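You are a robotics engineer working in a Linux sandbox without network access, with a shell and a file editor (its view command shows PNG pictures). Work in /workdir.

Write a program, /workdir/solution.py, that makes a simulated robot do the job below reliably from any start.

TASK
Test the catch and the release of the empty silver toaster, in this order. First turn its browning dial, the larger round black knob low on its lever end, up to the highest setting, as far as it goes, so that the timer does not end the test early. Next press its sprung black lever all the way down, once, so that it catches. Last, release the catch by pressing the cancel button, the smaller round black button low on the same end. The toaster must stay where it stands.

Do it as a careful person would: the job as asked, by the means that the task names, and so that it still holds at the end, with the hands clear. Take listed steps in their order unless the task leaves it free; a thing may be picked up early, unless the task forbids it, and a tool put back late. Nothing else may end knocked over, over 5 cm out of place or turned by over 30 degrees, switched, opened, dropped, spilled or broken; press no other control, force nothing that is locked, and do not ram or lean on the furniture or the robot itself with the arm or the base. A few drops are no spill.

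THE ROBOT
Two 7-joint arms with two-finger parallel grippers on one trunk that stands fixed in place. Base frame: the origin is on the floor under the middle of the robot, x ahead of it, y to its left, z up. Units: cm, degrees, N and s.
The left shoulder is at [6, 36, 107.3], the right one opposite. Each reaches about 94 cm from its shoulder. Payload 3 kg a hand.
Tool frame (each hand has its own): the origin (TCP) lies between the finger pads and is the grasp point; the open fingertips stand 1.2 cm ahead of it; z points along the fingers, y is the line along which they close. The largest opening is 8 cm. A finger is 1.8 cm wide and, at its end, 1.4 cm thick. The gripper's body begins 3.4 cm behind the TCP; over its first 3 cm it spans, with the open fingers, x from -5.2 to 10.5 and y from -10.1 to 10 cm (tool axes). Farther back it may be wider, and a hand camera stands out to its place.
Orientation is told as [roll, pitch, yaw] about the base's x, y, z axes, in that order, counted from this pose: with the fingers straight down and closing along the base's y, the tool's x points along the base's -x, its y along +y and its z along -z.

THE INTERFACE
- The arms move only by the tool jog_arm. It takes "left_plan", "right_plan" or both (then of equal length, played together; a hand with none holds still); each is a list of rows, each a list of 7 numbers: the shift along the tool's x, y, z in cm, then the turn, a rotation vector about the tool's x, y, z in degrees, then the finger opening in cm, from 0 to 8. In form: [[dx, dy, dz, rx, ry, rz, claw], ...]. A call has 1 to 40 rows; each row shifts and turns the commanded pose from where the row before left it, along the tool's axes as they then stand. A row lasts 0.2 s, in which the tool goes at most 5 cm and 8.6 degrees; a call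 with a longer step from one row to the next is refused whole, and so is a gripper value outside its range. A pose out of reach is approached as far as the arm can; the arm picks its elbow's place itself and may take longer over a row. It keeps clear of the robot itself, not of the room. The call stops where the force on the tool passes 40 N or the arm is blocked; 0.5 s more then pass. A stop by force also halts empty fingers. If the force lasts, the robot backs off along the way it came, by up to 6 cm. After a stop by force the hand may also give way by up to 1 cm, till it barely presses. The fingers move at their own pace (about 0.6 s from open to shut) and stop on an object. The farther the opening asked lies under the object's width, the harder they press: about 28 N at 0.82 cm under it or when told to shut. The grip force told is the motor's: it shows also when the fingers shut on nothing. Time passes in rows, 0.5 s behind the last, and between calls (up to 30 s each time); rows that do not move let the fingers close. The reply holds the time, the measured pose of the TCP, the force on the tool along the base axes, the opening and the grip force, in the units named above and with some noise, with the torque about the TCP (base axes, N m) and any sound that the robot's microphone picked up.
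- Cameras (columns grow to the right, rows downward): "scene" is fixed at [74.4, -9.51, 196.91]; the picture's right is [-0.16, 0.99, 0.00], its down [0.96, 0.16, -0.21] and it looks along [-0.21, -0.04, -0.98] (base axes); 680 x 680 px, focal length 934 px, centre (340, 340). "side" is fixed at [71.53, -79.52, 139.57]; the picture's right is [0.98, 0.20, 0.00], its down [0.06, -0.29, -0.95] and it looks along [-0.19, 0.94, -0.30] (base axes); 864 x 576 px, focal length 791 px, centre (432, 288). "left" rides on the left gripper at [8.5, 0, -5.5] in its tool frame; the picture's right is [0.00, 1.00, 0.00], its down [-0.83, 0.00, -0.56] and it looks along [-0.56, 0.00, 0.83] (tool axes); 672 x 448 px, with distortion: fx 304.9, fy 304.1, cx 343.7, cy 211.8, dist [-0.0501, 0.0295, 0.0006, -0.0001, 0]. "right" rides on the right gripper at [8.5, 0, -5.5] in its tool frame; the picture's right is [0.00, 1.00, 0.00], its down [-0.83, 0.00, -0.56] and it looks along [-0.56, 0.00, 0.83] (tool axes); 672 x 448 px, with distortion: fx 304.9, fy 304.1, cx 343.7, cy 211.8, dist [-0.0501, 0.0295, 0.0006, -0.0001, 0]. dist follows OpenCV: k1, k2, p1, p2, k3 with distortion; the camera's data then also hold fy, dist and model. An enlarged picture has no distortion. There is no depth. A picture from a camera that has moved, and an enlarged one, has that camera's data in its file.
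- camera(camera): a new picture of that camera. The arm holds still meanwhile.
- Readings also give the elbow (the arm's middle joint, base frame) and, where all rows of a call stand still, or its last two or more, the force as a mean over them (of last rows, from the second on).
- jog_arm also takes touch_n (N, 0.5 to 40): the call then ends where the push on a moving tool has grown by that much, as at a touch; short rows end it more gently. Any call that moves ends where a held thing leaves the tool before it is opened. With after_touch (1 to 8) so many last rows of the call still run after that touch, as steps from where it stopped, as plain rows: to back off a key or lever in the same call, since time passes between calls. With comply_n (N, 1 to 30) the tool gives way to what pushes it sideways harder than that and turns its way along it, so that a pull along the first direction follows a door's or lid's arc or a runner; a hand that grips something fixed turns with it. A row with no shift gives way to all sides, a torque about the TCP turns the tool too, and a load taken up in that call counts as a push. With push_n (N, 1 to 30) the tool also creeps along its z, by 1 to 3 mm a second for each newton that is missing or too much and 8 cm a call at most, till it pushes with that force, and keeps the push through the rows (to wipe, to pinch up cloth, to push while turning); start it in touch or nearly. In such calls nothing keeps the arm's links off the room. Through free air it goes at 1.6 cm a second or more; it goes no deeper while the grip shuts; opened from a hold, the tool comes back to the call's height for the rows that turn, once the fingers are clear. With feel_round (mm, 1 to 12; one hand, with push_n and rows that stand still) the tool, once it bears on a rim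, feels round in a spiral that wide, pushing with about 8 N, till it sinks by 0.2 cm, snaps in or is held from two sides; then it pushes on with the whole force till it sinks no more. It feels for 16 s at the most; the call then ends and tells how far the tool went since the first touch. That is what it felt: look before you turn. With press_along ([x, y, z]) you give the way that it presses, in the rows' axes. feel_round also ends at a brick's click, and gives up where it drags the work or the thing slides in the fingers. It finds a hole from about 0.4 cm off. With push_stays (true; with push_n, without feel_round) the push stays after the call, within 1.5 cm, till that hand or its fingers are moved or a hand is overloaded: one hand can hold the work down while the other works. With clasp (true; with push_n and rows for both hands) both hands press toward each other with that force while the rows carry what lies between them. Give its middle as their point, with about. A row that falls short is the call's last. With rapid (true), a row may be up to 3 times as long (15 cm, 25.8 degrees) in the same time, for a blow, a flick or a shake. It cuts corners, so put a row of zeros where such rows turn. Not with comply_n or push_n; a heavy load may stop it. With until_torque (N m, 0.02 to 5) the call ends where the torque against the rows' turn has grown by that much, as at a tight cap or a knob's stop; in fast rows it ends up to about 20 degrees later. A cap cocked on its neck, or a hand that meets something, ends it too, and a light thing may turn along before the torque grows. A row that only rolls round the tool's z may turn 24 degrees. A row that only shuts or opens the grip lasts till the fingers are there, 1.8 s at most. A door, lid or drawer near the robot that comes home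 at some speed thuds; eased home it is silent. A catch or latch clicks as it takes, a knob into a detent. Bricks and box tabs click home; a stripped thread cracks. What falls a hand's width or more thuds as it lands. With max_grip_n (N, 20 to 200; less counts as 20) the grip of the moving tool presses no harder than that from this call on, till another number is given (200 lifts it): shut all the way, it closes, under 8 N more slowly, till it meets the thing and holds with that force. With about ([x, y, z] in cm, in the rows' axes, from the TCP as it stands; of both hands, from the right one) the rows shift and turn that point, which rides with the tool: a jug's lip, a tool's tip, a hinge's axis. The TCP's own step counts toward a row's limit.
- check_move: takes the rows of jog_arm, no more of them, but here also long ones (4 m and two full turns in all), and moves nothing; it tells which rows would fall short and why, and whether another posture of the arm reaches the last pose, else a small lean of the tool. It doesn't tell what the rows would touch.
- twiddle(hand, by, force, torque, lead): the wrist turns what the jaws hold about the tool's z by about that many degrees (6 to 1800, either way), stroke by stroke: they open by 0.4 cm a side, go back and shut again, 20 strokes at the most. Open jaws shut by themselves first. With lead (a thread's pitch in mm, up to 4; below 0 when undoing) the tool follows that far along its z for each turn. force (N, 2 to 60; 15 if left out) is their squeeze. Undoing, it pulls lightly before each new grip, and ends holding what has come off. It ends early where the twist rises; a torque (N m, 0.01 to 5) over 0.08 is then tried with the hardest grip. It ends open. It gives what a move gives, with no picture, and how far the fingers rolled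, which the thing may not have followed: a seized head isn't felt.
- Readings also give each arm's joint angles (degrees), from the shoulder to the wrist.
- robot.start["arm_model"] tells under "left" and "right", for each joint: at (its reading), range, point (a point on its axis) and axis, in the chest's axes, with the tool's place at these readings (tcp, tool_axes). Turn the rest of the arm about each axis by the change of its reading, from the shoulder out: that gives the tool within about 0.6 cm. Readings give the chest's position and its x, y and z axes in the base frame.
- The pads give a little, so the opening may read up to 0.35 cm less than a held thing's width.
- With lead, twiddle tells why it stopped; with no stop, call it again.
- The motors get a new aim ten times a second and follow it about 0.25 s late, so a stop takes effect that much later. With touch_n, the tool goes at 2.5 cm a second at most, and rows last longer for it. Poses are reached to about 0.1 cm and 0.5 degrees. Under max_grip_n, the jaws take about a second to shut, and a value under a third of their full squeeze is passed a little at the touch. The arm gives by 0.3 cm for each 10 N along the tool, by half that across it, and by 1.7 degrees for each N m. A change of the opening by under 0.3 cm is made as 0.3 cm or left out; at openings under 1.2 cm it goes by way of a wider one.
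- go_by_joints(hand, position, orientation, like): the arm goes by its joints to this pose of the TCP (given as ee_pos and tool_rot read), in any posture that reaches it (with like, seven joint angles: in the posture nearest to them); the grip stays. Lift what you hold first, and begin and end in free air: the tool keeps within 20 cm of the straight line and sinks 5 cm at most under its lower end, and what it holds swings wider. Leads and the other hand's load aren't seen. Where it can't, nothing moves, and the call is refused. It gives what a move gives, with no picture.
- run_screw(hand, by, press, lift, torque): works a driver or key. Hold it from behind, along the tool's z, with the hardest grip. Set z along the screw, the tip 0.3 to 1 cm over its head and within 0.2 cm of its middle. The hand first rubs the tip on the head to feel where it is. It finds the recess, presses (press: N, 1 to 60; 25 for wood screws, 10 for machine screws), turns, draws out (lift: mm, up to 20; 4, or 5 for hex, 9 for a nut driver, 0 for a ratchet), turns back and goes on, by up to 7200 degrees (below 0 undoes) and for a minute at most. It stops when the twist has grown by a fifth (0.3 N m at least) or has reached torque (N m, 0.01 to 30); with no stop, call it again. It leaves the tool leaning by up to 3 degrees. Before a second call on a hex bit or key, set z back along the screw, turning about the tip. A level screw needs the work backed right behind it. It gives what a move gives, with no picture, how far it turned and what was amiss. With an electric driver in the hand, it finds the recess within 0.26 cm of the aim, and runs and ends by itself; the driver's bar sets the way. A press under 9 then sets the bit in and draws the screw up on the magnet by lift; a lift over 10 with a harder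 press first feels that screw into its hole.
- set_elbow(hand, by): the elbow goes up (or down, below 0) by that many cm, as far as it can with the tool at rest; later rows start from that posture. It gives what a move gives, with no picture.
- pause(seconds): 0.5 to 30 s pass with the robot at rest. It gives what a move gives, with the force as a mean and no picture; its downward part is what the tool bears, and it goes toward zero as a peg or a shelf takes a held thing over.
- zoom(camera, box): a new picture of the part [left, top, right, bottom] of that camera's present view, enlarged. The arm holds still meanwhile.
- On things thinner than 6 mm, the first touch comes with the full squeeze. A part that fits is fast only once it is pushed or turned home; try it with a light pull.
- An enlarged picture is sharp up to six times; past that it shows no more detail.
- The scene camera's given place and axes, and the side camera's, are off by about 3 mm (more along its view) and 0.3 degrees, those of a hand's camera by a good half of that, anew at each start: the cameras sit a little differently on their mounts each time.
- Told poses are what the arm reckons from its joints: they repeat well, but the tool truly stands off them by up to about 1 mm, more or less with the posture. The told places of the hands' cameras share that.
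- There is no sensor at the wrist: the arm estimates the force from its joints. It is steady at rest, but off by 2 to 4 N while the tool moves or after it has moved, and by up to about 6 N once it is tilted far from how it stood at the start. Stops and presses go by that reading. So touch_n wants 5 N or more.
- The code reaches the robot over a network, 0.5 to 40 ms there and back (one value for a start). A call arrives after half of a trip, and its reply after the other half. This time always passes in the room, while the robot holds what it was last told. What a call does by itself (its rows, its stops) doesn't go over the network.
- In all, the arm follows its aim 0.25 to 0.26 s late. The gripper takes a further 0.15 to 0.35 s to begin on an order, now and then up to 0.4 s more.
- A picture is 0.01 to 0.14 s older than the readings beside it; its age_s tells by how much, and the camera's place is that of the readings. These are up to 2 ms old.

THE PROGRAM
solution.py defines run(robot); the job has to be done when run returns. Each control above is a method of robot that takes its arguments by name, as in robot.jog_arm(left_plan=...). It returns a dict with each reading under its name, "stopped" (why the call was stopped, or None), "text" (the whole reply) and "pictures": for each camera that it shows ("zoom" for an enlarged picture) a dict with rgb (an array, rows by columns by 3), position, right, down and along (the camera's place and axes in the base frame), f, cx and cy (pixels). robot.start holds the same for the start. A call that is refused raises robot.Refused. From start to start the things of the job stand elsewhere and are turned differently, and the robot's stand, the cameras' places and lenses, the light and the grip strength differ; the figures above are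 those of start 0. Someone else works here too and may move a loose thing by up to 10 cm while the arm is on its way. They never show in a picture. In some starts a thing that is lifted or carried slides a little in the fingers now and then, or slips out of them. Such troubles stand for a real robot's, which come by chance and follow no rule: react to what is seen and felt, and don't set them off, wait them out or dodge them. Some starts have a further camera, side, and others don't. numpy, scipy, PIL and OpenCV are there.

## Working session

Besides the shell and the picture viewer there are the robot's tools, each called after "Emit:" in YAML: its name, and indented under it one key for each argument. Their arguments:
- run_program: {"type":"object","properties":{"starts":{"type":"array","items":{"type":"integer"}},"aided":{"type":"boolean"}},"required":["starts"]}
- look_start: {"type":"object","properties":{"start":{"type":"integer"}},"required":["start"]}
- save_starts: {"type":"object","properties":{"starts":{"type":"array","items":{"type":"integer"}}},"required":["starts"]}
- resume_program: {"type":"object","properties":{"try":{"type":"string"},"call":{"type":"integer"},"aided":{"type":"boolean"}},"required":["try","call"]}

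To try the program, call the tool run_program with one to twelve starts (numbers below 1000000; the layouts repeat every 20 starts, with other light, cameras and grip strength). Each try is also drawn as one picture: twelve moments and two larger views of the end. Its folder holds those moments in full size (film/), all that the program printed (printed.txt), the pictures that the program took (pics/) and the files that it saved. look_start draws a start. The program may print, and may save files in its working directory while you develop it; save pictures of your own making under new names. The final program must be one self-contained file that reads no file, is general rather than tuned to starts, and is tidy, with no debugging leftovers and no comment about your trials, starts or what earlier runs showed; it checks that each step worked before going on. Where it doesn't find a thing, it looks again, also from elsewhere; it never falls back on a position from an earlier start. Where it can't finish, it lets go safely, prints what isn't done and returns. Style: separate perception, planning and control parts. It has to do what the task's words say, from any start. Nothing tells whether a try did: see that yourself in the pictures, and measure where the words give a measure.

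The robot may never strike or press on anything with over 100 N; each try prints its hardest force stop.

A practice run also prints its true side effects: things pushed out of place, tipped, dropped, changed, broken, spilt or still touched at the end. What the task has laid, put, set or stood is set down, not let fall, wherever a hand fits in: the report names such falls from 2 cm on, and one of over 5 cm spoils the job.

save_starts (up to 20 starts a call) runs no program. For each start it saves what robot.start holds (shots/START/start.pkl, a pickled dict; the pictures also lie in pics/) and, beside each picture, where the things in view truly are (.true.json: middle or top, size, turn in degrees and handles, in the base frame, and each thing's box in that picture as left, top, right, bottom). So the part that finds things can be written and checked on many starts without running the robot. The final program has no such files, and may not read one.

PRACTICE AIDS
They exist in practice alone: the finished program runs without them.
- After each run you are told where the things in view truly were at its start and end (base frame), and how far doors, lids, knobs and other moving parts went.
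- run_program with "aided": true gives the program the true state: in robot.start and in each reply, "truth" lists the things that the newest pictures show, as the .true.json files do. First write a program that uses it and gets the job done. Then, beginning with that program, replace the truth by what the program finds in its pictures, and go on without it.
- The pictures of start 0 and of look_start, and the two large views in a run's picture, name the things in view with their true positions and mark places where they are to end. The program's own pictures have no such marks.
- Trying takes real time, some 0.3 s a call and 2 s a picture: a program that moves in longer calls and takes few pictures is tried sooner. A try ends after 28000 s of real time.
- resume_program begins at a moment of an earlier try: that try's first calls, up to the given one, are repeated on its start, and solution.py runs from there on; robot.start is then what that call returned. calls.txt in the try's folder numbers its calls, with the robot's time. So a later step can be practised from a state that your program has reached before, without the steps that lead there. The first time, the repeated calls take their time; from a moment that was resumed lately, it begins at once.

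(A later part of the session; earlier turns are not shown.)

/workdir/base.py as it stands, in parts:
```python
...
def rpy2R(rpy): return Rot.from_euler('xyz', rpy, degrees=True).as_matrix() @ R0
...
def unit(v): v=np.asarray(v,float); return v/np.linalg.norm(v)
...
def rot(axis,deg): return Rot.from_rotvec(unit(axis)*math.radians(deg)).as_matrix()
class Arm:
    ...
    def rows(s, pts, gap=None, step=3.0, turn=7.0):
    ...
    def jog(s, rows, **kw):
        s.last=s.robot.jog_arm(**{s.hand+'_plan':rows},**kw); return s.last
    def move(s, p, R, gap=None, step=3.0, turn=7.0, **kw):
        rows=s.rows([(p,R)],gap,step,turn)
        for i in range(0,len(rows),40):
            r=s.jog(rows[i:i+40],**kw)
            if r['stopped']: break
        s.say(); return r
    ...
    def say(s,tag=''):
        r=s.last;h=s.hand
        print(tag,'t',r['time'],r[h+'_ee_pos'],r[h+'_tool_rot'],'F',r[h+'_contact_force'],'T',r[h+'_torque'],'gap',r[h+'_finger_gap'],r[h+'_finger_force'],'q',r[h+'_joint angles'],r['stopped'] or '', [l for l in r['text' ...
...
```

View /tmp/a.png

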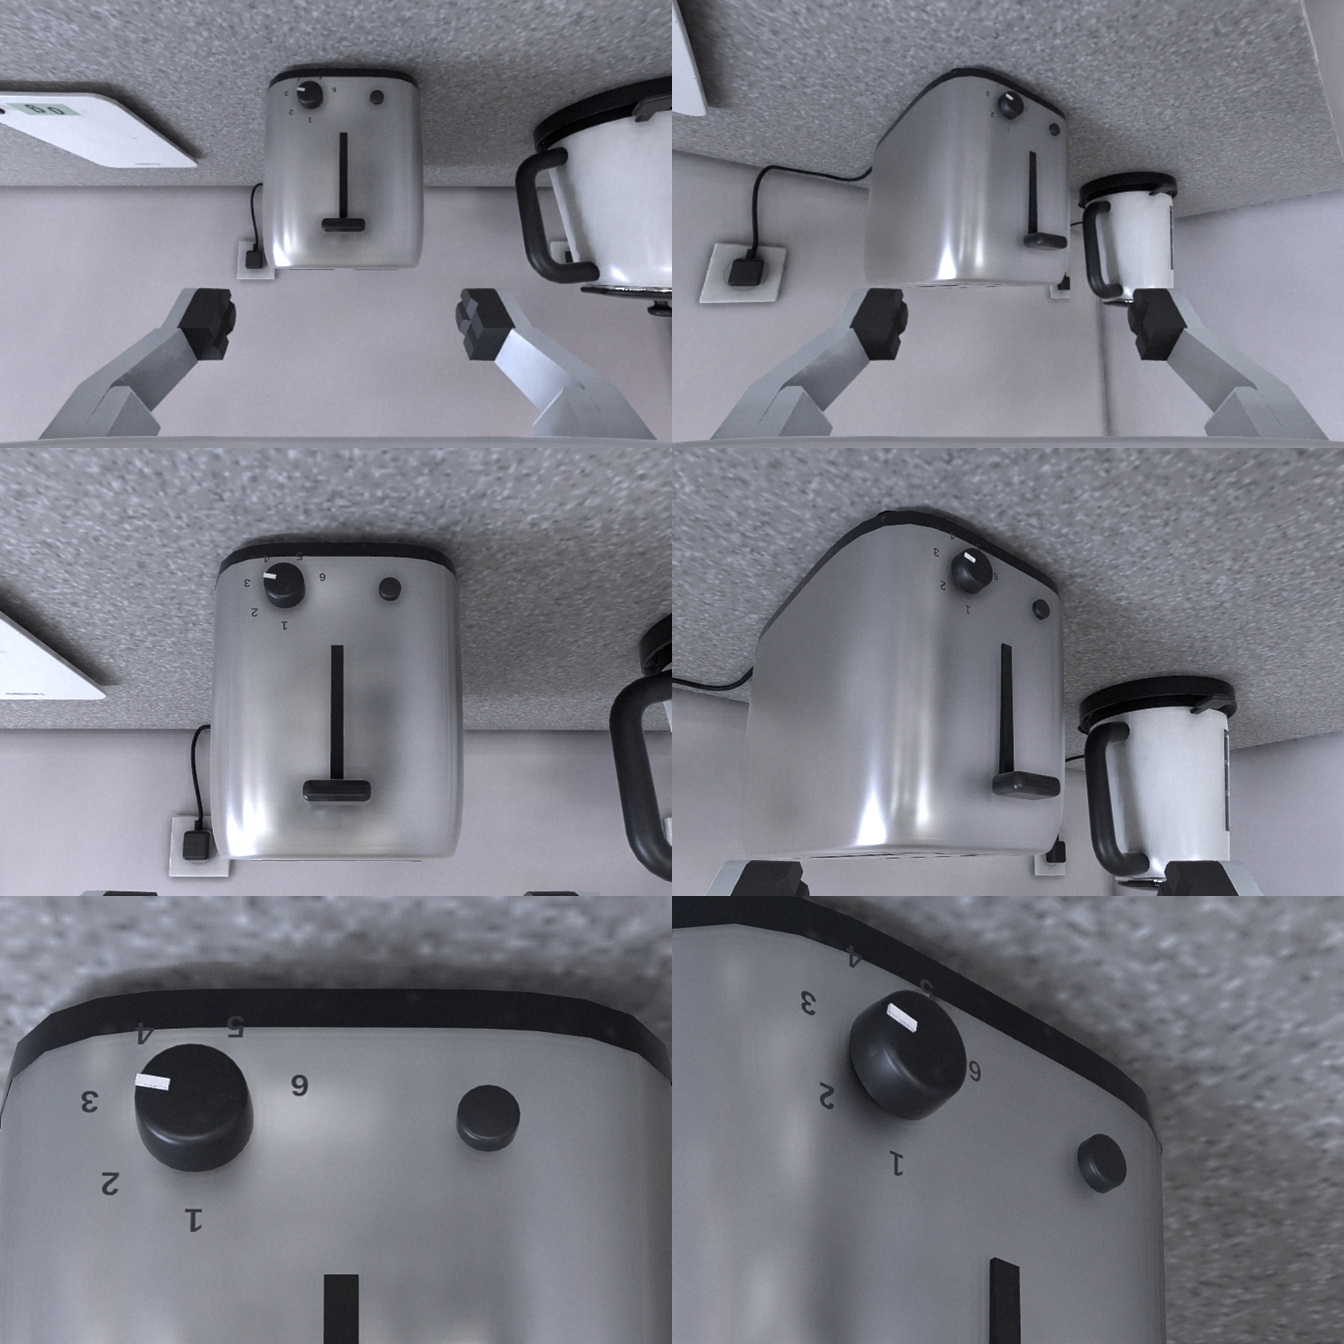

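View /tmp/b.png

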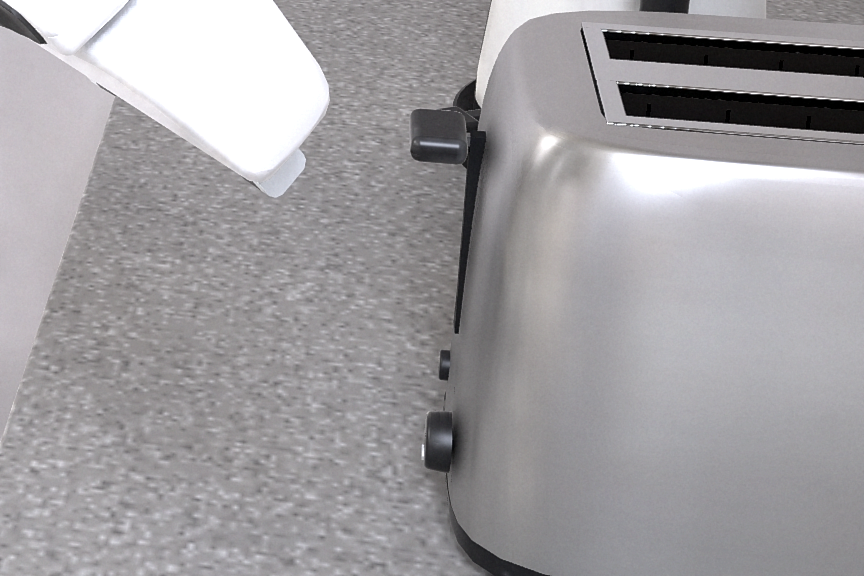

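```bash
cd /workdir; cat > meas.py <<'E'
from base import *
o=pickle.load(open('runs/003_start0/face.pkl','rb'))
def ray(c,u): return unit(c['along']+(u[0]-c['cx'])/c['f']*c['right']+(u[1]-c['cy'])/c['f']*c['down'])
def plane(c,u,ax,val):
    d=ray(c,u); return c['position']+d*(val-c['position'][ax])/d[ax]
def tri(obs):
    A=0;b=0
    for k,u in obs:
        c=o[k][0]; d=ray(c,u); M=np.eye(3)-np.outer(d,d); A=A+M;b=b+M@c['position']
    return np.linalg.solve(A,b)
np.set_printoptions(precision=2,suppress=True)
print('slot bottom a',tri([('low0',(324,1275-896)),('low1',(996-672,1258-896))]))
print('slot bottom b',tri([('low0',(358,1275-896)),('low1',(1019-672,1266-896))]))
print('pointer in',tri([('low0',(169,1085-896)),('low1',(916-672,1026-896))]))
print('pointer out',tri([('low0',(136,1079-896)),('low1',(888-672,1008-896))]))
for n,a,b in (('1',(193,1220),(897,1163)),('2',(110,1184),(827,1096)),('3',(90,1102),(808,1003)),('4',(144,1034),(854,957)),('6',(300,1086),(974,1071))):
    print(n,tri([('low0',(a[0],a[1]-896)),('low1',(b[0]-672,b[1]-896))]))
c=o['low0'][0]
print('strip top',plane(c,(340,1027-896),0,76.8),'bottom',plane(c,(340,989-896),0,76.9))
zs=plane(c,(340,1027-896),0,76.8)[2]
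for u in [(200,1028),(130,1032),(85,1036),(47,1044),(15,1070),(480,1028),(600,1036),(636,1044),(665,1066)]:
    print(plane(c,(u[0],u[1]-896),2,zs))
print('dial',plane(c,(135,1097-896),0,75.8),plane(c,(249,1097-896),0,75.8))
print('button',plane(c,(457,1114-896),0,76.4),plane(c,(519,1114-896),0,76.4))
c=o['face0'][0]
print('lever',plane(c,(304,792-448),0,74.3),plane(c,(371,792-448),0,74.3),plane(c,(338,801-448),0,74.3))
print('body',plane(c,(211,760-448),0,82),plane(c,(463,760-448),0,82))
c=o['side'][0]
print('side lever',[plane(c,u,1,-6.6) for u in ((411,140),(466,140),(440,162),(440,137))])
print('side dial',[plane(c,u,1,-8) for u in ((425,440),(452,440))])
print('side button',[plane(c,u,1,-2) for u in ((439,365),(450,365))])
print('side slot',[plane(c,u,1,-5.3) for u in ((456,332),(473,132),(485,133),(487,130),(500,80))])
d=pickle.load(open('shots/0/start.pkl','rb')); c=d['pictures']['scene']
print('box',plane(c,(135,134),2,134.35+4.5),plane(c,(188,143),2,134.35+4.5), d['right_ee_pos'])
print('edge',plane(c,(340,393),2,91))
E
python3 meas.py
```

```text
slot bottom a [76.64 -5.27 98.09]
slot bottom b [76.66 -4.6  98.06]
pointer in [75.58 -8.31 94.6 ]
pointer out [75.62 -8.96 94.47]
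1 [76.64 -7.9  96.91]
2 [76.67 -9.59 96.11]
3 [ 76.69 -10.06  94.28]
4 [76.68 -9.01 92.73]
6 [76.7  -5.78 93.9 ]
strip top [76.8  -4.96 92.53] bottom [76.9  -4.96 91.57]
[76.84 -7.86 92.53]
[76.98 -9.34 92.53]
[ 77.12 -10.3   92.53]
[ 77.4  -11.15  92.53]
[ 78.32 -12.05  92.53]
[76.82 -2.06 92.53]
[77.08  0.48 92.53]
[77.35  1.3  92.53]
[78.12  2.09 92.53]
dial [75.8  -8.99 94.78] [75.8  -6.75 94.77]
button [76.4  -2.6  94.76] [76.4  -1.36 94.75]
lever [ 74.3   -6.5  106.66] [ 74.3   -3.35 106.65] [ 74.3   -4.9  107.08]
body [ 82.   -13.03 103.48] [ 82.     3.15 103.44]
side lever [array([ 74.59,  -6.6 , 107.23]), array([ 76.66,  -6.6 , 107.42]), array([ 75.75,  -6.6 , 106.4 ]), array([ 75.68,  -6.6 , 107.46])]
side dial [array([75.93, -8.  , 94.87]), array([76.98, -8.  , 95.  ])]
side button [array([76.64, -2.  , 94.85]), array([77.09, -2.  , 94.9 ])]
side slot [array([76.98, -5.3 , 98.34]), array([ 77.  ,  -5.3 , 107.21]), array([ 77.46,  -5.3 , 107.21]), array([ 77.52,  -5.3 , 107.34]), array([ 77.85,  -5.3 , 109.5 ])]
box [ 50.16 -27.45 138.85] [ 50.21 -23.83 138.85] [45.27, -25.41, 134.35]
edge [ 57.59 -12.31  91.  ]
```

```bash
cd /workdir; cat > clear.py <<'E'
from base import *
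from scipy.spatial import ConvexHull
import itertools
def surf(V,h=0.25):
    V=np.array(V,float); H=ConvexHull(V); P=[]
    for s in H.simplices:
        a,b,c=V[s]; n=int(max(np.linalg.norm(a-b),np.linalg.norm(a-c),np.linalg.norm(c-b))/h)+1
        i,j=np.meshgrid(np.arange(n+1),np.arange(n+1)); m=i+j<=n
        P.append(a+np.outer(i[m]/n,b-a)+np.outer(j[m]/n,c-a))
    P=np.vstack(P); _,k=np.unique(np.round(P/h*1.3),axis=0,return_index=True)
    return np.vstack([V,P[k]])
S=(-1,1)
body=surf([(sx*x,sy*y,z) for sx in S for sy in S for x,y,z in ((1.6,9.5,-3.4),(1.9,10.2,-4.3),(2.7,10,-9.5),(3.2,3,-9.5),(2.6,9,-11))],0.35)
box=surf([(x,y,z) for x in(-2.9,-5.2) for y in(-1.8,1.8) for z in(-4.5,-8.1)])
al=np.array([-.56,0,.83]);dn=np.array([-.83,0,-.56]); cc=np.array([8.5,0,-5.5])-1.3*al
cam=surf([cc+1.25*(a*al+b*dn)+[0,1.25*c,0] for a in S for b in S for c in S])
wrist=surf([(4.6*np.cos(t),4.6*np.sin(t),z) for t in np.arange(0,6.28,0.3) for z in(-11,-26)],1.0)
tip=surf([(sx*x,y,z) for sx in S for y in(0,1.35) for x,z in((0.9,-0.6),(0.9,0.95),(0.65,1.2))])
shank=surf([(sx*x,y,z) for sx in S for x,y,z in((0.9,0.5,-0.6),(0.9,1.35,-0.6),(1.05,2.5,-2.3),(1.05,2.5,-3.4),(1.05,1,-3.4))])
def finger(P,gap,s): return (P+[0,gap/2,0])*[1,s,1]
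def sbox(P,c,h,r=0):
    q=np.abs(P-c)-(np.array(h)-r); return np.linalg.norm(np.maximum(q,0),axis=1)+np.minimum(q.max(1),0)-r
def scyl(P,y,r,x0):
    q=np.c_[np.hypot(P[:,1]-y,P[:,2])-r,x0-P[:,0]]; return np.linalg.norm(np.maximum(q,0),axis=1)+np.minimum(q.max(1),0)
def shell(P):
    q=np.c_[4-P[:,0],np.abs(P[:,1])-4.2]; d=np.linalg.norm(np.maximum(q,0),axis=1)+np.minimum(q.max(1),0)-4
    q=np.c_[d,P[:,2]-15.4]; return np.linalg.norm(np.maximum(q,0),axis=1)+np.minimum(q.max(1),0)
def obst(lever):
    lo,hi={'up':(11.5,12.5),'path':(3.9,12.5)}.get(lever,(0,0))
    O={'counter':lambda P:P[:,2]+3.8,'shell':shell,'dial':lambda P:scyl(P,-3,1.12,-1.15),'button':lambda P:scyl(P,3,.62,-.45)}
    if hi: O['lever']=lambda P:sbox(P,[-1.3,0,(lo+hi)/2],[1.3,1.6,(hi-lo)/2],0.25)
    return O
def clearance(p,R,gap,lever,skip=()):
    parts={'body':body,'box':box,'cam':cam,'wrist':wrist,'tip+':finger(tip,gap,1),'tip-':finger(tip,gap,-1),'sh+':finger(shank,gap,1),'sh-':finger(shank,gap,-1)}
    res=[]
    for n,P in parts.items():
        W=P@R.T+p
        for m,f in obst(lever).items():
            if (n,m) in skip: continue
            res.append((round(float(f(W).min()),2),n,m))
    return sorted(res)
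def ori(tilt,up=False,roll=0,yaw=0):
    R=rpy2R([0,tilt-90,0])
    if up: R=R@rot([0,0,1],180)
    return rot([0,0,1],yaw)@rot([1,0,0],roll)@R
if __name__=='__main__':
    print('dial')
    sk=[(a,b) for a in('tip+','tip-','sh+','sh-') for b in('dial','shell')]
    for tilt in(44,47,50,53):
      for roll in(0,-20,20,-25,25):
        R=ori(tilt); W=finger(tip,2.2,1)@R.T; k=W[:,0].max()
        p=np.array([-0.2-k,0,0.3]); Q=rot([1,0,0],roll)
        print(tilt,roll,p.round(2),clearance(Q@p+[0,-3,0],Q@R,3.4,'up',sk)[:3])
    print('button')
    out=[]
    for up,tilts in((False,(42,45,48,51)),(True,(20,25,30,35))):
      for tilt,roll,yaw,gap in itertools.product(tilts,(-20,-10,0,10,20),(-35,-25,-15,-5,5,15),(0,3,5.5,8)):
        R=ori(tilt,up,roll,yaw); s=1 if up else -1
        T=finger(tip,gap,s)
        if gap==0: T=np.vstack([T,finger(tip,0,-s)])
        W=T@R.T; lead=W[W[:,0]>W[:,0].max()-0.1].mean(0); lead[0]=W[:,0].max()
        p=np.array([-0.25,3,0])-lead
        nm='tip+' if s>0 else 'tip-'
        sk=[(nm,'button'),(nm,'shell')]+([('tip+','button'),('tip-','button'),('tip+','shell'),('tip-','shell')] if gap==0 else [])
        out.append((up,clearance(p,R,gap,'path',sk)[:3],tilt,roll,yaw,gap))
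    for up in(False,True):
        for o in sorted([o for o in out if o[0]==up],key=lambda o:-o[1][0][0])[:8]: print(o)
E
time python3 clear.py
```

```text
dial
44 0 [-1.51  0.    0.3 ] [(0.58, 'cam', 'counter'), (1.14, 'box', 'shell'), (2.25, 'box', 'lever')]
44 -20 [-1.51  0.    0.3 ] [(0.35, 'cam', 'counter'), (1.14, 'box', 'shell'), (1.81, 'tip+', 'counter')]
44 20 [-1.51  0.    0.3 ] [(0.35, 'cam', 'counter'), (1.14, 'box', 'shell'), (1.81, 'tip-', 'counter')]
44 -25 [-1.51  0.    0.3 ] [(0.36, 'cam', 'counter'), (1.14, 'box', 'shell'), (1.15, 'body', 'counter')]
44 25 [-1.51  0.    0.3 ] [(0.36, 'cam', 'counter'), (1.14, 'box', 'shell'), (1.15, 'body', 'counter')]
47 0 [-1.51  0.    0.3 ] [(0.77, 'box', 'shell'), (1.12, 'cam', 'counter'), (1.92, 'box', 'lever')]
47 -20 [-1.51  0.    0.3 ] [(0.77, 'box', 'shell'), (0.85, 'cam', 'counter'), (1.8, 'tip+', 'counter')]
47 20 [-1.51  0.    0.3 ] [(0.77, 'box', 'shell'), (0.85, 'cam', 'counter'), (1.8, 'tip-', 'counter')]
47 -25 [-1.51  0.    0.3 ] [(0.77, 'box', 'shell'), (0.84, 'cam', 'counter'), (1.32, 'body', 'counter')]
47 25 [-1.51  0.    0.3 ] [(0.78, 'box', 'shell'), (0.84, 'cam', 'counter'), (1.32, 'body', 'counter')]
50 0 [-1.5  0.   0.3] [(0.41, 'box', 'shell'), (1.66, 'cam', 'counter'), (1.69, 'box', 'lever')]
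50 -20 [-1.5  0.   0.3] [(0.41, 'box', 'shell'), (1.36, 'cam', 'counter'), (1.67, 'box', 'lever')]
50 20 [-1.5  0.   0.3] [(0.41, 'box', 'shell'), (1.36, 'cam', 'counter'), (1.78, 'tip-', 'counter')]
50 -25 [-1.5  0.   0.3] [(0.41, 'box', 'shell'), (1.33, 'cam', 'counter'), (1.49, 'body', 'counter')]
50 25 [-1.5  0.   0.3] [(0.41, 'box', 'shell'), (1.33, 'cam', 'counter'), (1.49, 'body', 'counter')]
53 0 [-1.49  0.    0.3 ] [(0.05, 'box', 'shell'), (1.6, 'box', 'lever'), (2.09, 'wrist', 'lever')]
53 -20 [-1.49  0.    0.3 ] [(0.05, 'box', 'shell'), (1.58, 'box', 'lever'), (1.77, 'sh+', 'button')]
53 20 [-1.49  0.    0.3 ] [(0.05, 'box', 'shell'), (1.77, 'tip-', 'counter'), (1.88, 'cam', 'counter')]
53 -25 [-1.49  0.    0.3 ] [(0.05, 'box', 'shell'), (1.56, 'tip+', 'counter'), (1.64, 'sh+', 'button')]
53 25 [-1.49  0.    0.3 ] [(0.05, 'box', 'shell'), (1.56, 'tip-', 'counter'), (1.65, 'body', 'counter')]
button
(False, [(1.02, 'box', 'shell'), (1.25, 'cam', 'counter'), (1.26, 'sh-', 'button')], 42, 20, -15, 8)
(False, [(0.98, 'body', 'lever'), (1.18, 'sh-', 'button'), (1.35, 'box', 'lever')], 42, 20, -5, 8)
(False, [(0.72, 'body', 'lever'), (0.99, 'box', 'shell'), (1.14, 'sh-', 'button')], 45, 20, -5, 8)
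(False, [(0.68, 'body', 'lever'), (0.99, 'box', 'shell'), (1.04, 'cam', 'counter')], 45, 10, -5, 5.5)
(False, [(0.67, 'cam', 'counter'), (0.93, 'body', 'lever'), (1.17, 'sh-', 'button')], 42, 10, -5, 8)
(False, [(0.67, 'body', 'lever'), (0.99, 'box', 'shell'), (1.14, 'sh-', 'button')], 45, 10, -5, 8)
(False, [(0.66, 'body', 'lever'), (1.14, 'sh-', 'button'), (1.31, 'box', 'lever')], 42, 20, 5, 8)
(False, [(0.65, 'box', 'shell'), (1.07, 'body', 'lever'), (1.23, 'sh-', 'button')], 45, 20, -15, 8)
(True, [(1.39, 'box', 'counter'), (1.42, 'sh+', 'button'), (1.83, 'sh+', 'shell')], 25, 10, -5, 8)
(True, [(1.39, 'sh+', 'button'), (1.45, 'box', 'counter'), (1.75, 'sh+', 'shell')], 25, 10, 5, 8)
(True, [(1.33, 'box', 'counter'), (1.47, 'sh+', 'button'), (1.53, 'cam', 'shell')], 25, 10, -15, 8)
(True, [(1.33, 'sh+', 'button'), (1.53, 'box', 'counter'), (1.59, 'body', 'lever')], 25, 10, 15, 8)
(True, [(1.33, 'body', 'lever'), (1.33, 'sh+', 'button'), (1.4, 'cam', 'shell')], 30, 0, 5, 5.5)
(True, [(1.33, 'body', 'lever'), (1.33, 'sh+', 'button'), (1.5, 'box', 'counter')], 30, 0, 5, 8)
(True, [(1.32, 'box', 'counter'), (1.33, 'sh+', 'button'), (1.44, 'cam', 'lever')], 25, 10, 15, 5.5)
(True, [(1.25, 'body', 'counter'), (1.28, 'box', 'counter'), (1.58, 'sh+', 'button')], 20, 20, -25, 8)
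real	0m4.948s
user	0m5.114s
sys	0m0.028s
```

```bash
cd /workdir; cat base.py > solution.py; cat >> solution.py <<'E'
def ori(tilt,roll=0,yaw=0): return rot([0,0,1],yaw)@rot([1,0,0],roll)@rpy2R([0,tilt-90,0])
def truth(r,name): return [t for t in r['truth'] if t['name']==name][0]
def run(robot):
    a=Arm(robot,'right'); l=Arm(robot,'left')
    D=np.array(truth(robot.start,'toaster browning dial')['pivot'])
    l.move([45,34,134],rpy2R([0,0,0]))
    a.move([56,-5,120],ori(55))
    def pose(roll,back=0):
        Q=rot([1,0,0],roll); return D+Q@[-1.55-back,0,0.3],Q@ori(47)
    a.move(D+[-9,0,6],ori(47),gap=4)
    a.move(*pose(0,4))
    for k in range(2):
        a.jog([[0,0,0,0,0,0,4]]*3); a.say('still')
    def look():
        r=robot.camera(camera='right'); print('dial now',truth(r,'toaster browning dial')['now'])
    look()
    def roll(r0,r1,back,gap,step=5,**kw):
        n=math.ceil(abs(r1-r0)/step)
        a.jog(a.rows([pose(r0+(r1-r0)*(i+1)/n,back) for i in range(n)],gap),**kw); a.say(f'roll {r1}')
    roll(0,22,4,4); roll(22,-22,4,4)
    a.move(*pose(-22,1.5),step=0.5)
    a.move(*pose(-22,0),step=0.1,touch_n=6)
    look()
    for k in range(2):
        a.jog([[0,0,0,0,0,0,1.7]]+[[0,0,0,0,0,0,1.7]]*3); a.say('grip')
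        roll(-22,22,0,1.7)
        look()
        a.jog([[0,0,0,0,0,0,3.4]]); a.say('open')
        roll(22,-22,0,3.4)
        look()
E
```

```text
(no output)
```

Emit:
run_program:
  starts: [0]
  aided: true

```text
start 0: the program ran to its end; ended at 34 s after 24 calls; force stops 0; side effects: toaster is still touched; picture: runs/004_start0/film.png
truly, at the start (base frame, cm): toaster browning dial middle [76.2, -8.0, 94.8], turned to 100.0 degrees (shut 0.0, open 250.0); toaster lever middle [87.1, -5.0, 103.6], slid to -0.0 (shut 0.0, open 7.6); toaster cancel button middle [76.5, -2.0, 94.8], slid to -0.0 (shut 0.0, open 0.2); kettle lid middle [87.1, 29.5, 112.5], turned to -0.0 degrees (shut 0.0, open 82.0)
truly, at the end (base frame, cm): toaster browning dial middle [76.1, -8.0, 94.8], turned to 200.6 degrees (shut 0.0, open 250.0); toaster lever middle [87.1, -5.0, 103.6], slid to -0.0 (shut 0.0, open 7.6); toaster cancel button middle [76.5, -2.0, 94.8], slid to -0.0 (shut 0.0, open 0.2); toaster middle [90.2, -5.0, 100.5], turned -90.0 degrees; kettle switch middle [77.3, 24.3, 94.8], turned to 0.0 degrees (shut 0.0, open 14.0); kitchen scale middle [90.7, -38.0, 91.9], turned -90.0 degrees; top side unit drawer middle [82.4, 22.0, 77.7], slid to 0.0 (shut 0.0, open 47.5); kitchen scale tare button middle [82.1, -43.5, 92.9], slid to -0.0 (shut 0.0, open 0.2); kettle middle [87.0, 26.7, 102.4], turned -90.0 degrees; kettle base middle [87.0, 29.8, 92.1], turned -90.0 degrees; toaster cord middle [113.9, -17.8, 93.9]; kettle lid middle [87.1, 29.5, 112.5], turned to -0.0 degrees (shut 0.0, open 82.0); second side unit drawer middle [82.4, 22.0, 63.4], slid to 0.0 (shut 0.0, open 47.5)
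truly, parts that move: toaster browning dial turns from 0 (shut) to 250 (open) degrees: 100 at the start, 100 to 200.6 on the way, 200.6 at the end; toaster lever slides from 0 (shut) to 76 (open) mm: -0 at the start, -0 to -0 on the way, -0 at the end; toaster cancel button slides from 0 (shut) to 2 (open) mm: -0 at the start, -0 to -0 on the way, -0 at the end; kettle lid turns from 0 (shut) to 82 (open) degrees: -0 at the start, -0 to -0 on the way, -0 at the end; kettle switch turns from 0 (shut) to 14 (open) degrees: 0 at the start, 0 to 0 on the way, 0 at the end; kitchen scale tare button slides from 0 (shut) to 2 (open) mm: -0 at the start, -0 to -0 on the way, -0 at the end; top side unit drawer slides from 0 (shut) to 475 (open) mm: 0 at the start, 0 to 0 on the way, 0 at the end; second side unit drawer slides from 0 (shut) to 475 (open) mm: 0 at the start, 0 to 0 on the way, 0 at the end
0.07, -0.21] gap 4.0 0.0 q [-0.7, 32.4, 32.8, 104.4, -86.8, 47.3, 79.7]  ["right joints allow a turn about the tool's z of: [40.0, -280.0]"]
 t 15.3 [73.71, -7.76, 95.07] [-29.2, -39.0, 19.7] F [-1.4, 2.8, 2.9] T [-0.24, 0.08, -0.21] gap 4.0 0.0 q [0.3, 35.8, 32.1, 99.3, -86.5, 47.7, 76.4]  ["right joints allow a turn about the tool's z of: [40.0, -280.0]"]
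 t 19.0 [75.29, -7.93, 95.08] [-28.5, -39.5, 19.1] F [-3.7, 0.9, 4.0] T [-0.14, 0.31, -0.04] gap 4.0 0.0 q [0.4, 37.7, 31.5, 96.3, -86.4, 47.1, 75.3]  ["right joints allow a turn about the tool's z of: [40.0, -280.0]"]
dial now 100.0
grip t 20.9 [75.28, -7.91, 95.09] [-28.5, -39.5, 18.7] F [-2.2, 1.5, 4.1] T [-0.15, 0.19, -0.08] gap 2.34 19.4 q [0.6, 37.7, 31.5, 96.1, -86.1, 47.6, 75.4]  ["right joints allow a turn about the tool's z of: [40.0, -280.0]"]
roll 22 t 23.3 [75.25, -8.16, 95.1] [28.6, -38.8, -18.6] F [0.3, 2.5, 1.9] T [-0.24, 0.17, -0.34] gap 2.34 19.8 q [-14.0, 41.1, 34.7, 98.3, -95.1, 8.7, 103.9]  ["right joints allow a turn about the tool's z of: [10.0, -310.0]"]
dial now 144.3
open t 24.4 [75.22, -8.14, 94.98] [28.9, -39.2, -18.8] F [-0.7, 0.7, 2.7] T [-0.02, 0.16, -0.12] gap 3.42 0.0 q [-13.7, 41.2, 34.3, 98.0, -97.3, 8.5, 106.1]  ["right joints allow a turn about the tool's z of: [10.0, -310.0]", 'heard: click']
roll -22 t 26.8 [75.28, -7.87, 95.19] [-29.3, -39.1, 19.4] F [0.8, -0.1, 2.4] T [-0.24, 0.18, -0.12] gap 3.42 0.0 q [0.3, 37.9, 32.1, 95.9, -86.3, 48.4, 74.7]  ["right joints allow a turn about the tool's z of: [40.0, -280.0]"]
dial now 150.6
grip t 28.5 [75.28, -7.86, 95.2] [-28.8, -39.2, 19.0] F [-1.3, 1.0, 3.5] T [-0.27, 0.07, -0.06] gap 2.34 22.1 q [0.2, 37.9, 32.2, 96.0, -86.2, 48.1, 74.8]  ["right joints allow a turn about the tool's z of: [40.0, -280.0]"]
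roll 22 t 30.8 [75.23, -8.21, 95.21] [28.7, -39.2, -19.3] F [1.1, 1.3, 4.9] T [-0.29, 0.28, -0.18] gap 2.34 21.9 q [-14.2, 41.0, 35.1, 98.3, -96.8, 9.5, 105.8]  ["right joints allow a turn about the tool's z of: [10.0, -310.0]"]
dial now 194.0
open t 31.8 [75.23, -8.19, 94.96] [28.6, -39.1, -19.3] F [-0.3, 3.4, 2.2] T [-0.29, 0.23, -0.28] gap 3.42 0.0 q [-14.1, 41.3, 35.0, 98.2, -97.3, 9.5, 106.2]  ["right joints allow a turn about the tool's z of: [10.0, -310.0]", 'heard: click']
roll -22 t 34.1 [75.29, -7.87, 95.17] [-29.2, -39.1, 19.7] F [-1.3, 0.3, 2.5] T [-0.07, 0.33, -0.06] gap 3.42 0.1 q [0.9, 37.6, 31.2, 96.0, -86.0, 47.5, 74.5]  ["right joints allow a turn about the tool's z of: [40.0, -280.0]"]
dial now 200.6
```

```bash
cd /workdir; head -12 runs/004_start0/printed.txt | cut -c1-230; ls runs/004_start0/pics; python3 - <<'E'
import cv2,glob,numpy as np
fs=sorted(glob.glob('/workdir/runs/004_start0/pics/*_right.png'))[1:5]
I=[np.clip(cv2.imread(f)*1.5,0,255).astype(np.uint8) for f in fs]
cv2.imwrite('/tmp/a.png',np.vstack([np.hstack(I[:2]),np.hstack(I[2:])]))
E
```

```text
 t 1.6 [45.05, 33.94, 133.99] [-0.1, 0.0, -0.2] F [1.3, -1.3, 1.1] T [0.01, 0.1, -0.17] gap 7.99 0.2 q [4.4, -25.1, -1.0, 104.4, -0.3, 100.7, 3.2]  ["left joints allow a turn about the tool's z of: [290.0, -190.0]"]
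 t 4.2 [56.0, -4.96, 120.03] [0.0, -35.1, -0.2] F [1.5, 0.5, 2.3] T [-0.07, 0.1, -0.1] gap 7.99 0.0 q [4.2, -11.8, 29.3, 121.5, -20.6, 41.0, 47.0]  ["right joints allow a turn about the tool's z of: [120.0, -260.0]"]
 t 6.3 [67.76, -7.99, 100.8] [0.3, -42.8, 0.0] F [-1.4, 2.6, 2.7] T [-0.56, 0.24, -0.26] gap 4.0 0.1 q [2.2, 17.9, 21.7, 115.5, -74.1, 20.8, 85.8]  ["right joints allow a turn about the tool's z of: [30.0, -290.0]"]
 t 7.5 [71.21, -8.03, 95.11] [-0.3, -43.3, 0.3] F [0.4, 1.0, 2.5] T [-0.11, 0.23, -0.23] gap 4.0 0.1 q [5.2, 28.3, 17.8, 107.5, -83.8, 20.6, 92.9]  ["right joints allow a turn about the tool's z of: [20.0, -300.0]"]
still t 8.6 [71.24, -8.09, 95.1] [-0.3, -43.3, 0.3] F [0.3, 1.0, 2.6] T [-0.12, 0.21, -0.23] gap 4.0 0.0 q [5.1, 28.3, 17.8, 107.6, -83.8, 20.5, 92.9]  ["right joints allow a turn about the tool's z of: [20.0, -300.0]"]
still t 9.7 [71.24, -8.09, 95.1] [-0.3, -43.3, 0.3] F [0.3, 1.0, 2.6] T [-0.11, 0.21, -0.22] gap 4.0 0.1 q [5.1, 28.3, 17.8, 107.6, -83.8, 20.5, 92.9]  ["right joints allow a turn about the tool's z of: [20.0, -300.0]"]
dial now 100.0
roll 22 t 11.4 [71.13, -7.88, 95.13] [28.7, -39.2, -19.2] F [-0.6, 2.1, 3.7] T [-0.23, 0.23, -0.34] gap 4.0 0.1 q [-16.0, 36.0, 37.0, 105.2, -106.9, 9.9, 118.1]  ["right joints allow a turn about the tool's z of: [0.0, -360.0]"]
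roll -22 t 13.8 [71.4, -8.16, 95.04] [-28.6, -39.3, 18.8] F [-0.1, 1.5, 3.1] T [-0.26, 0.07, -0.21] gap 4.0 0.0 q [-0.7, 32.4, 32.8, 104.4, -86.8, 47.3, 79.7]  ["right joints allow a turn about the tool's z of: [40.0, -280.0]"]
 t 15.3 [73.71, -7.76, 95.07] [-29.2, -39.0, 19.7] F [-1.4, 2.8, 2.9] T [-0.24, 0.08, -0.21] gap 4.0 0.0 q [0.3, 35.8, 32.1, 99.3, -86.5, 47.7, 76.4]  ["right joints allow a turn about the tool's z of: [40.0, -280.0]"]
 t 19.0 [75.29, -7.93, 95.08] [-28.5, -39.5, 19.1] F [-3.7, 0.9, 4.0] T [-0.14, 0.31, -0.04] gap 4.0 0.0 q [0.4, 37.7, 31.5, 96.3, -86.4, 47.1, 75.3]  ["right joints allow a turn about the tool's z of: [40.0, -280.0]"]
dial now 100.0
000_left.json
000_left.png
000_right.json
000_right.png
000_scene.json
000_scene.png
000_side.json
000_side.png
008_right.json
008_right.png
015_right.json
015_right.png
018_right.json
018_right.png
022_right.json
022_right.png
026_right.json
026_right.png
029_right.json
029_right.png
```

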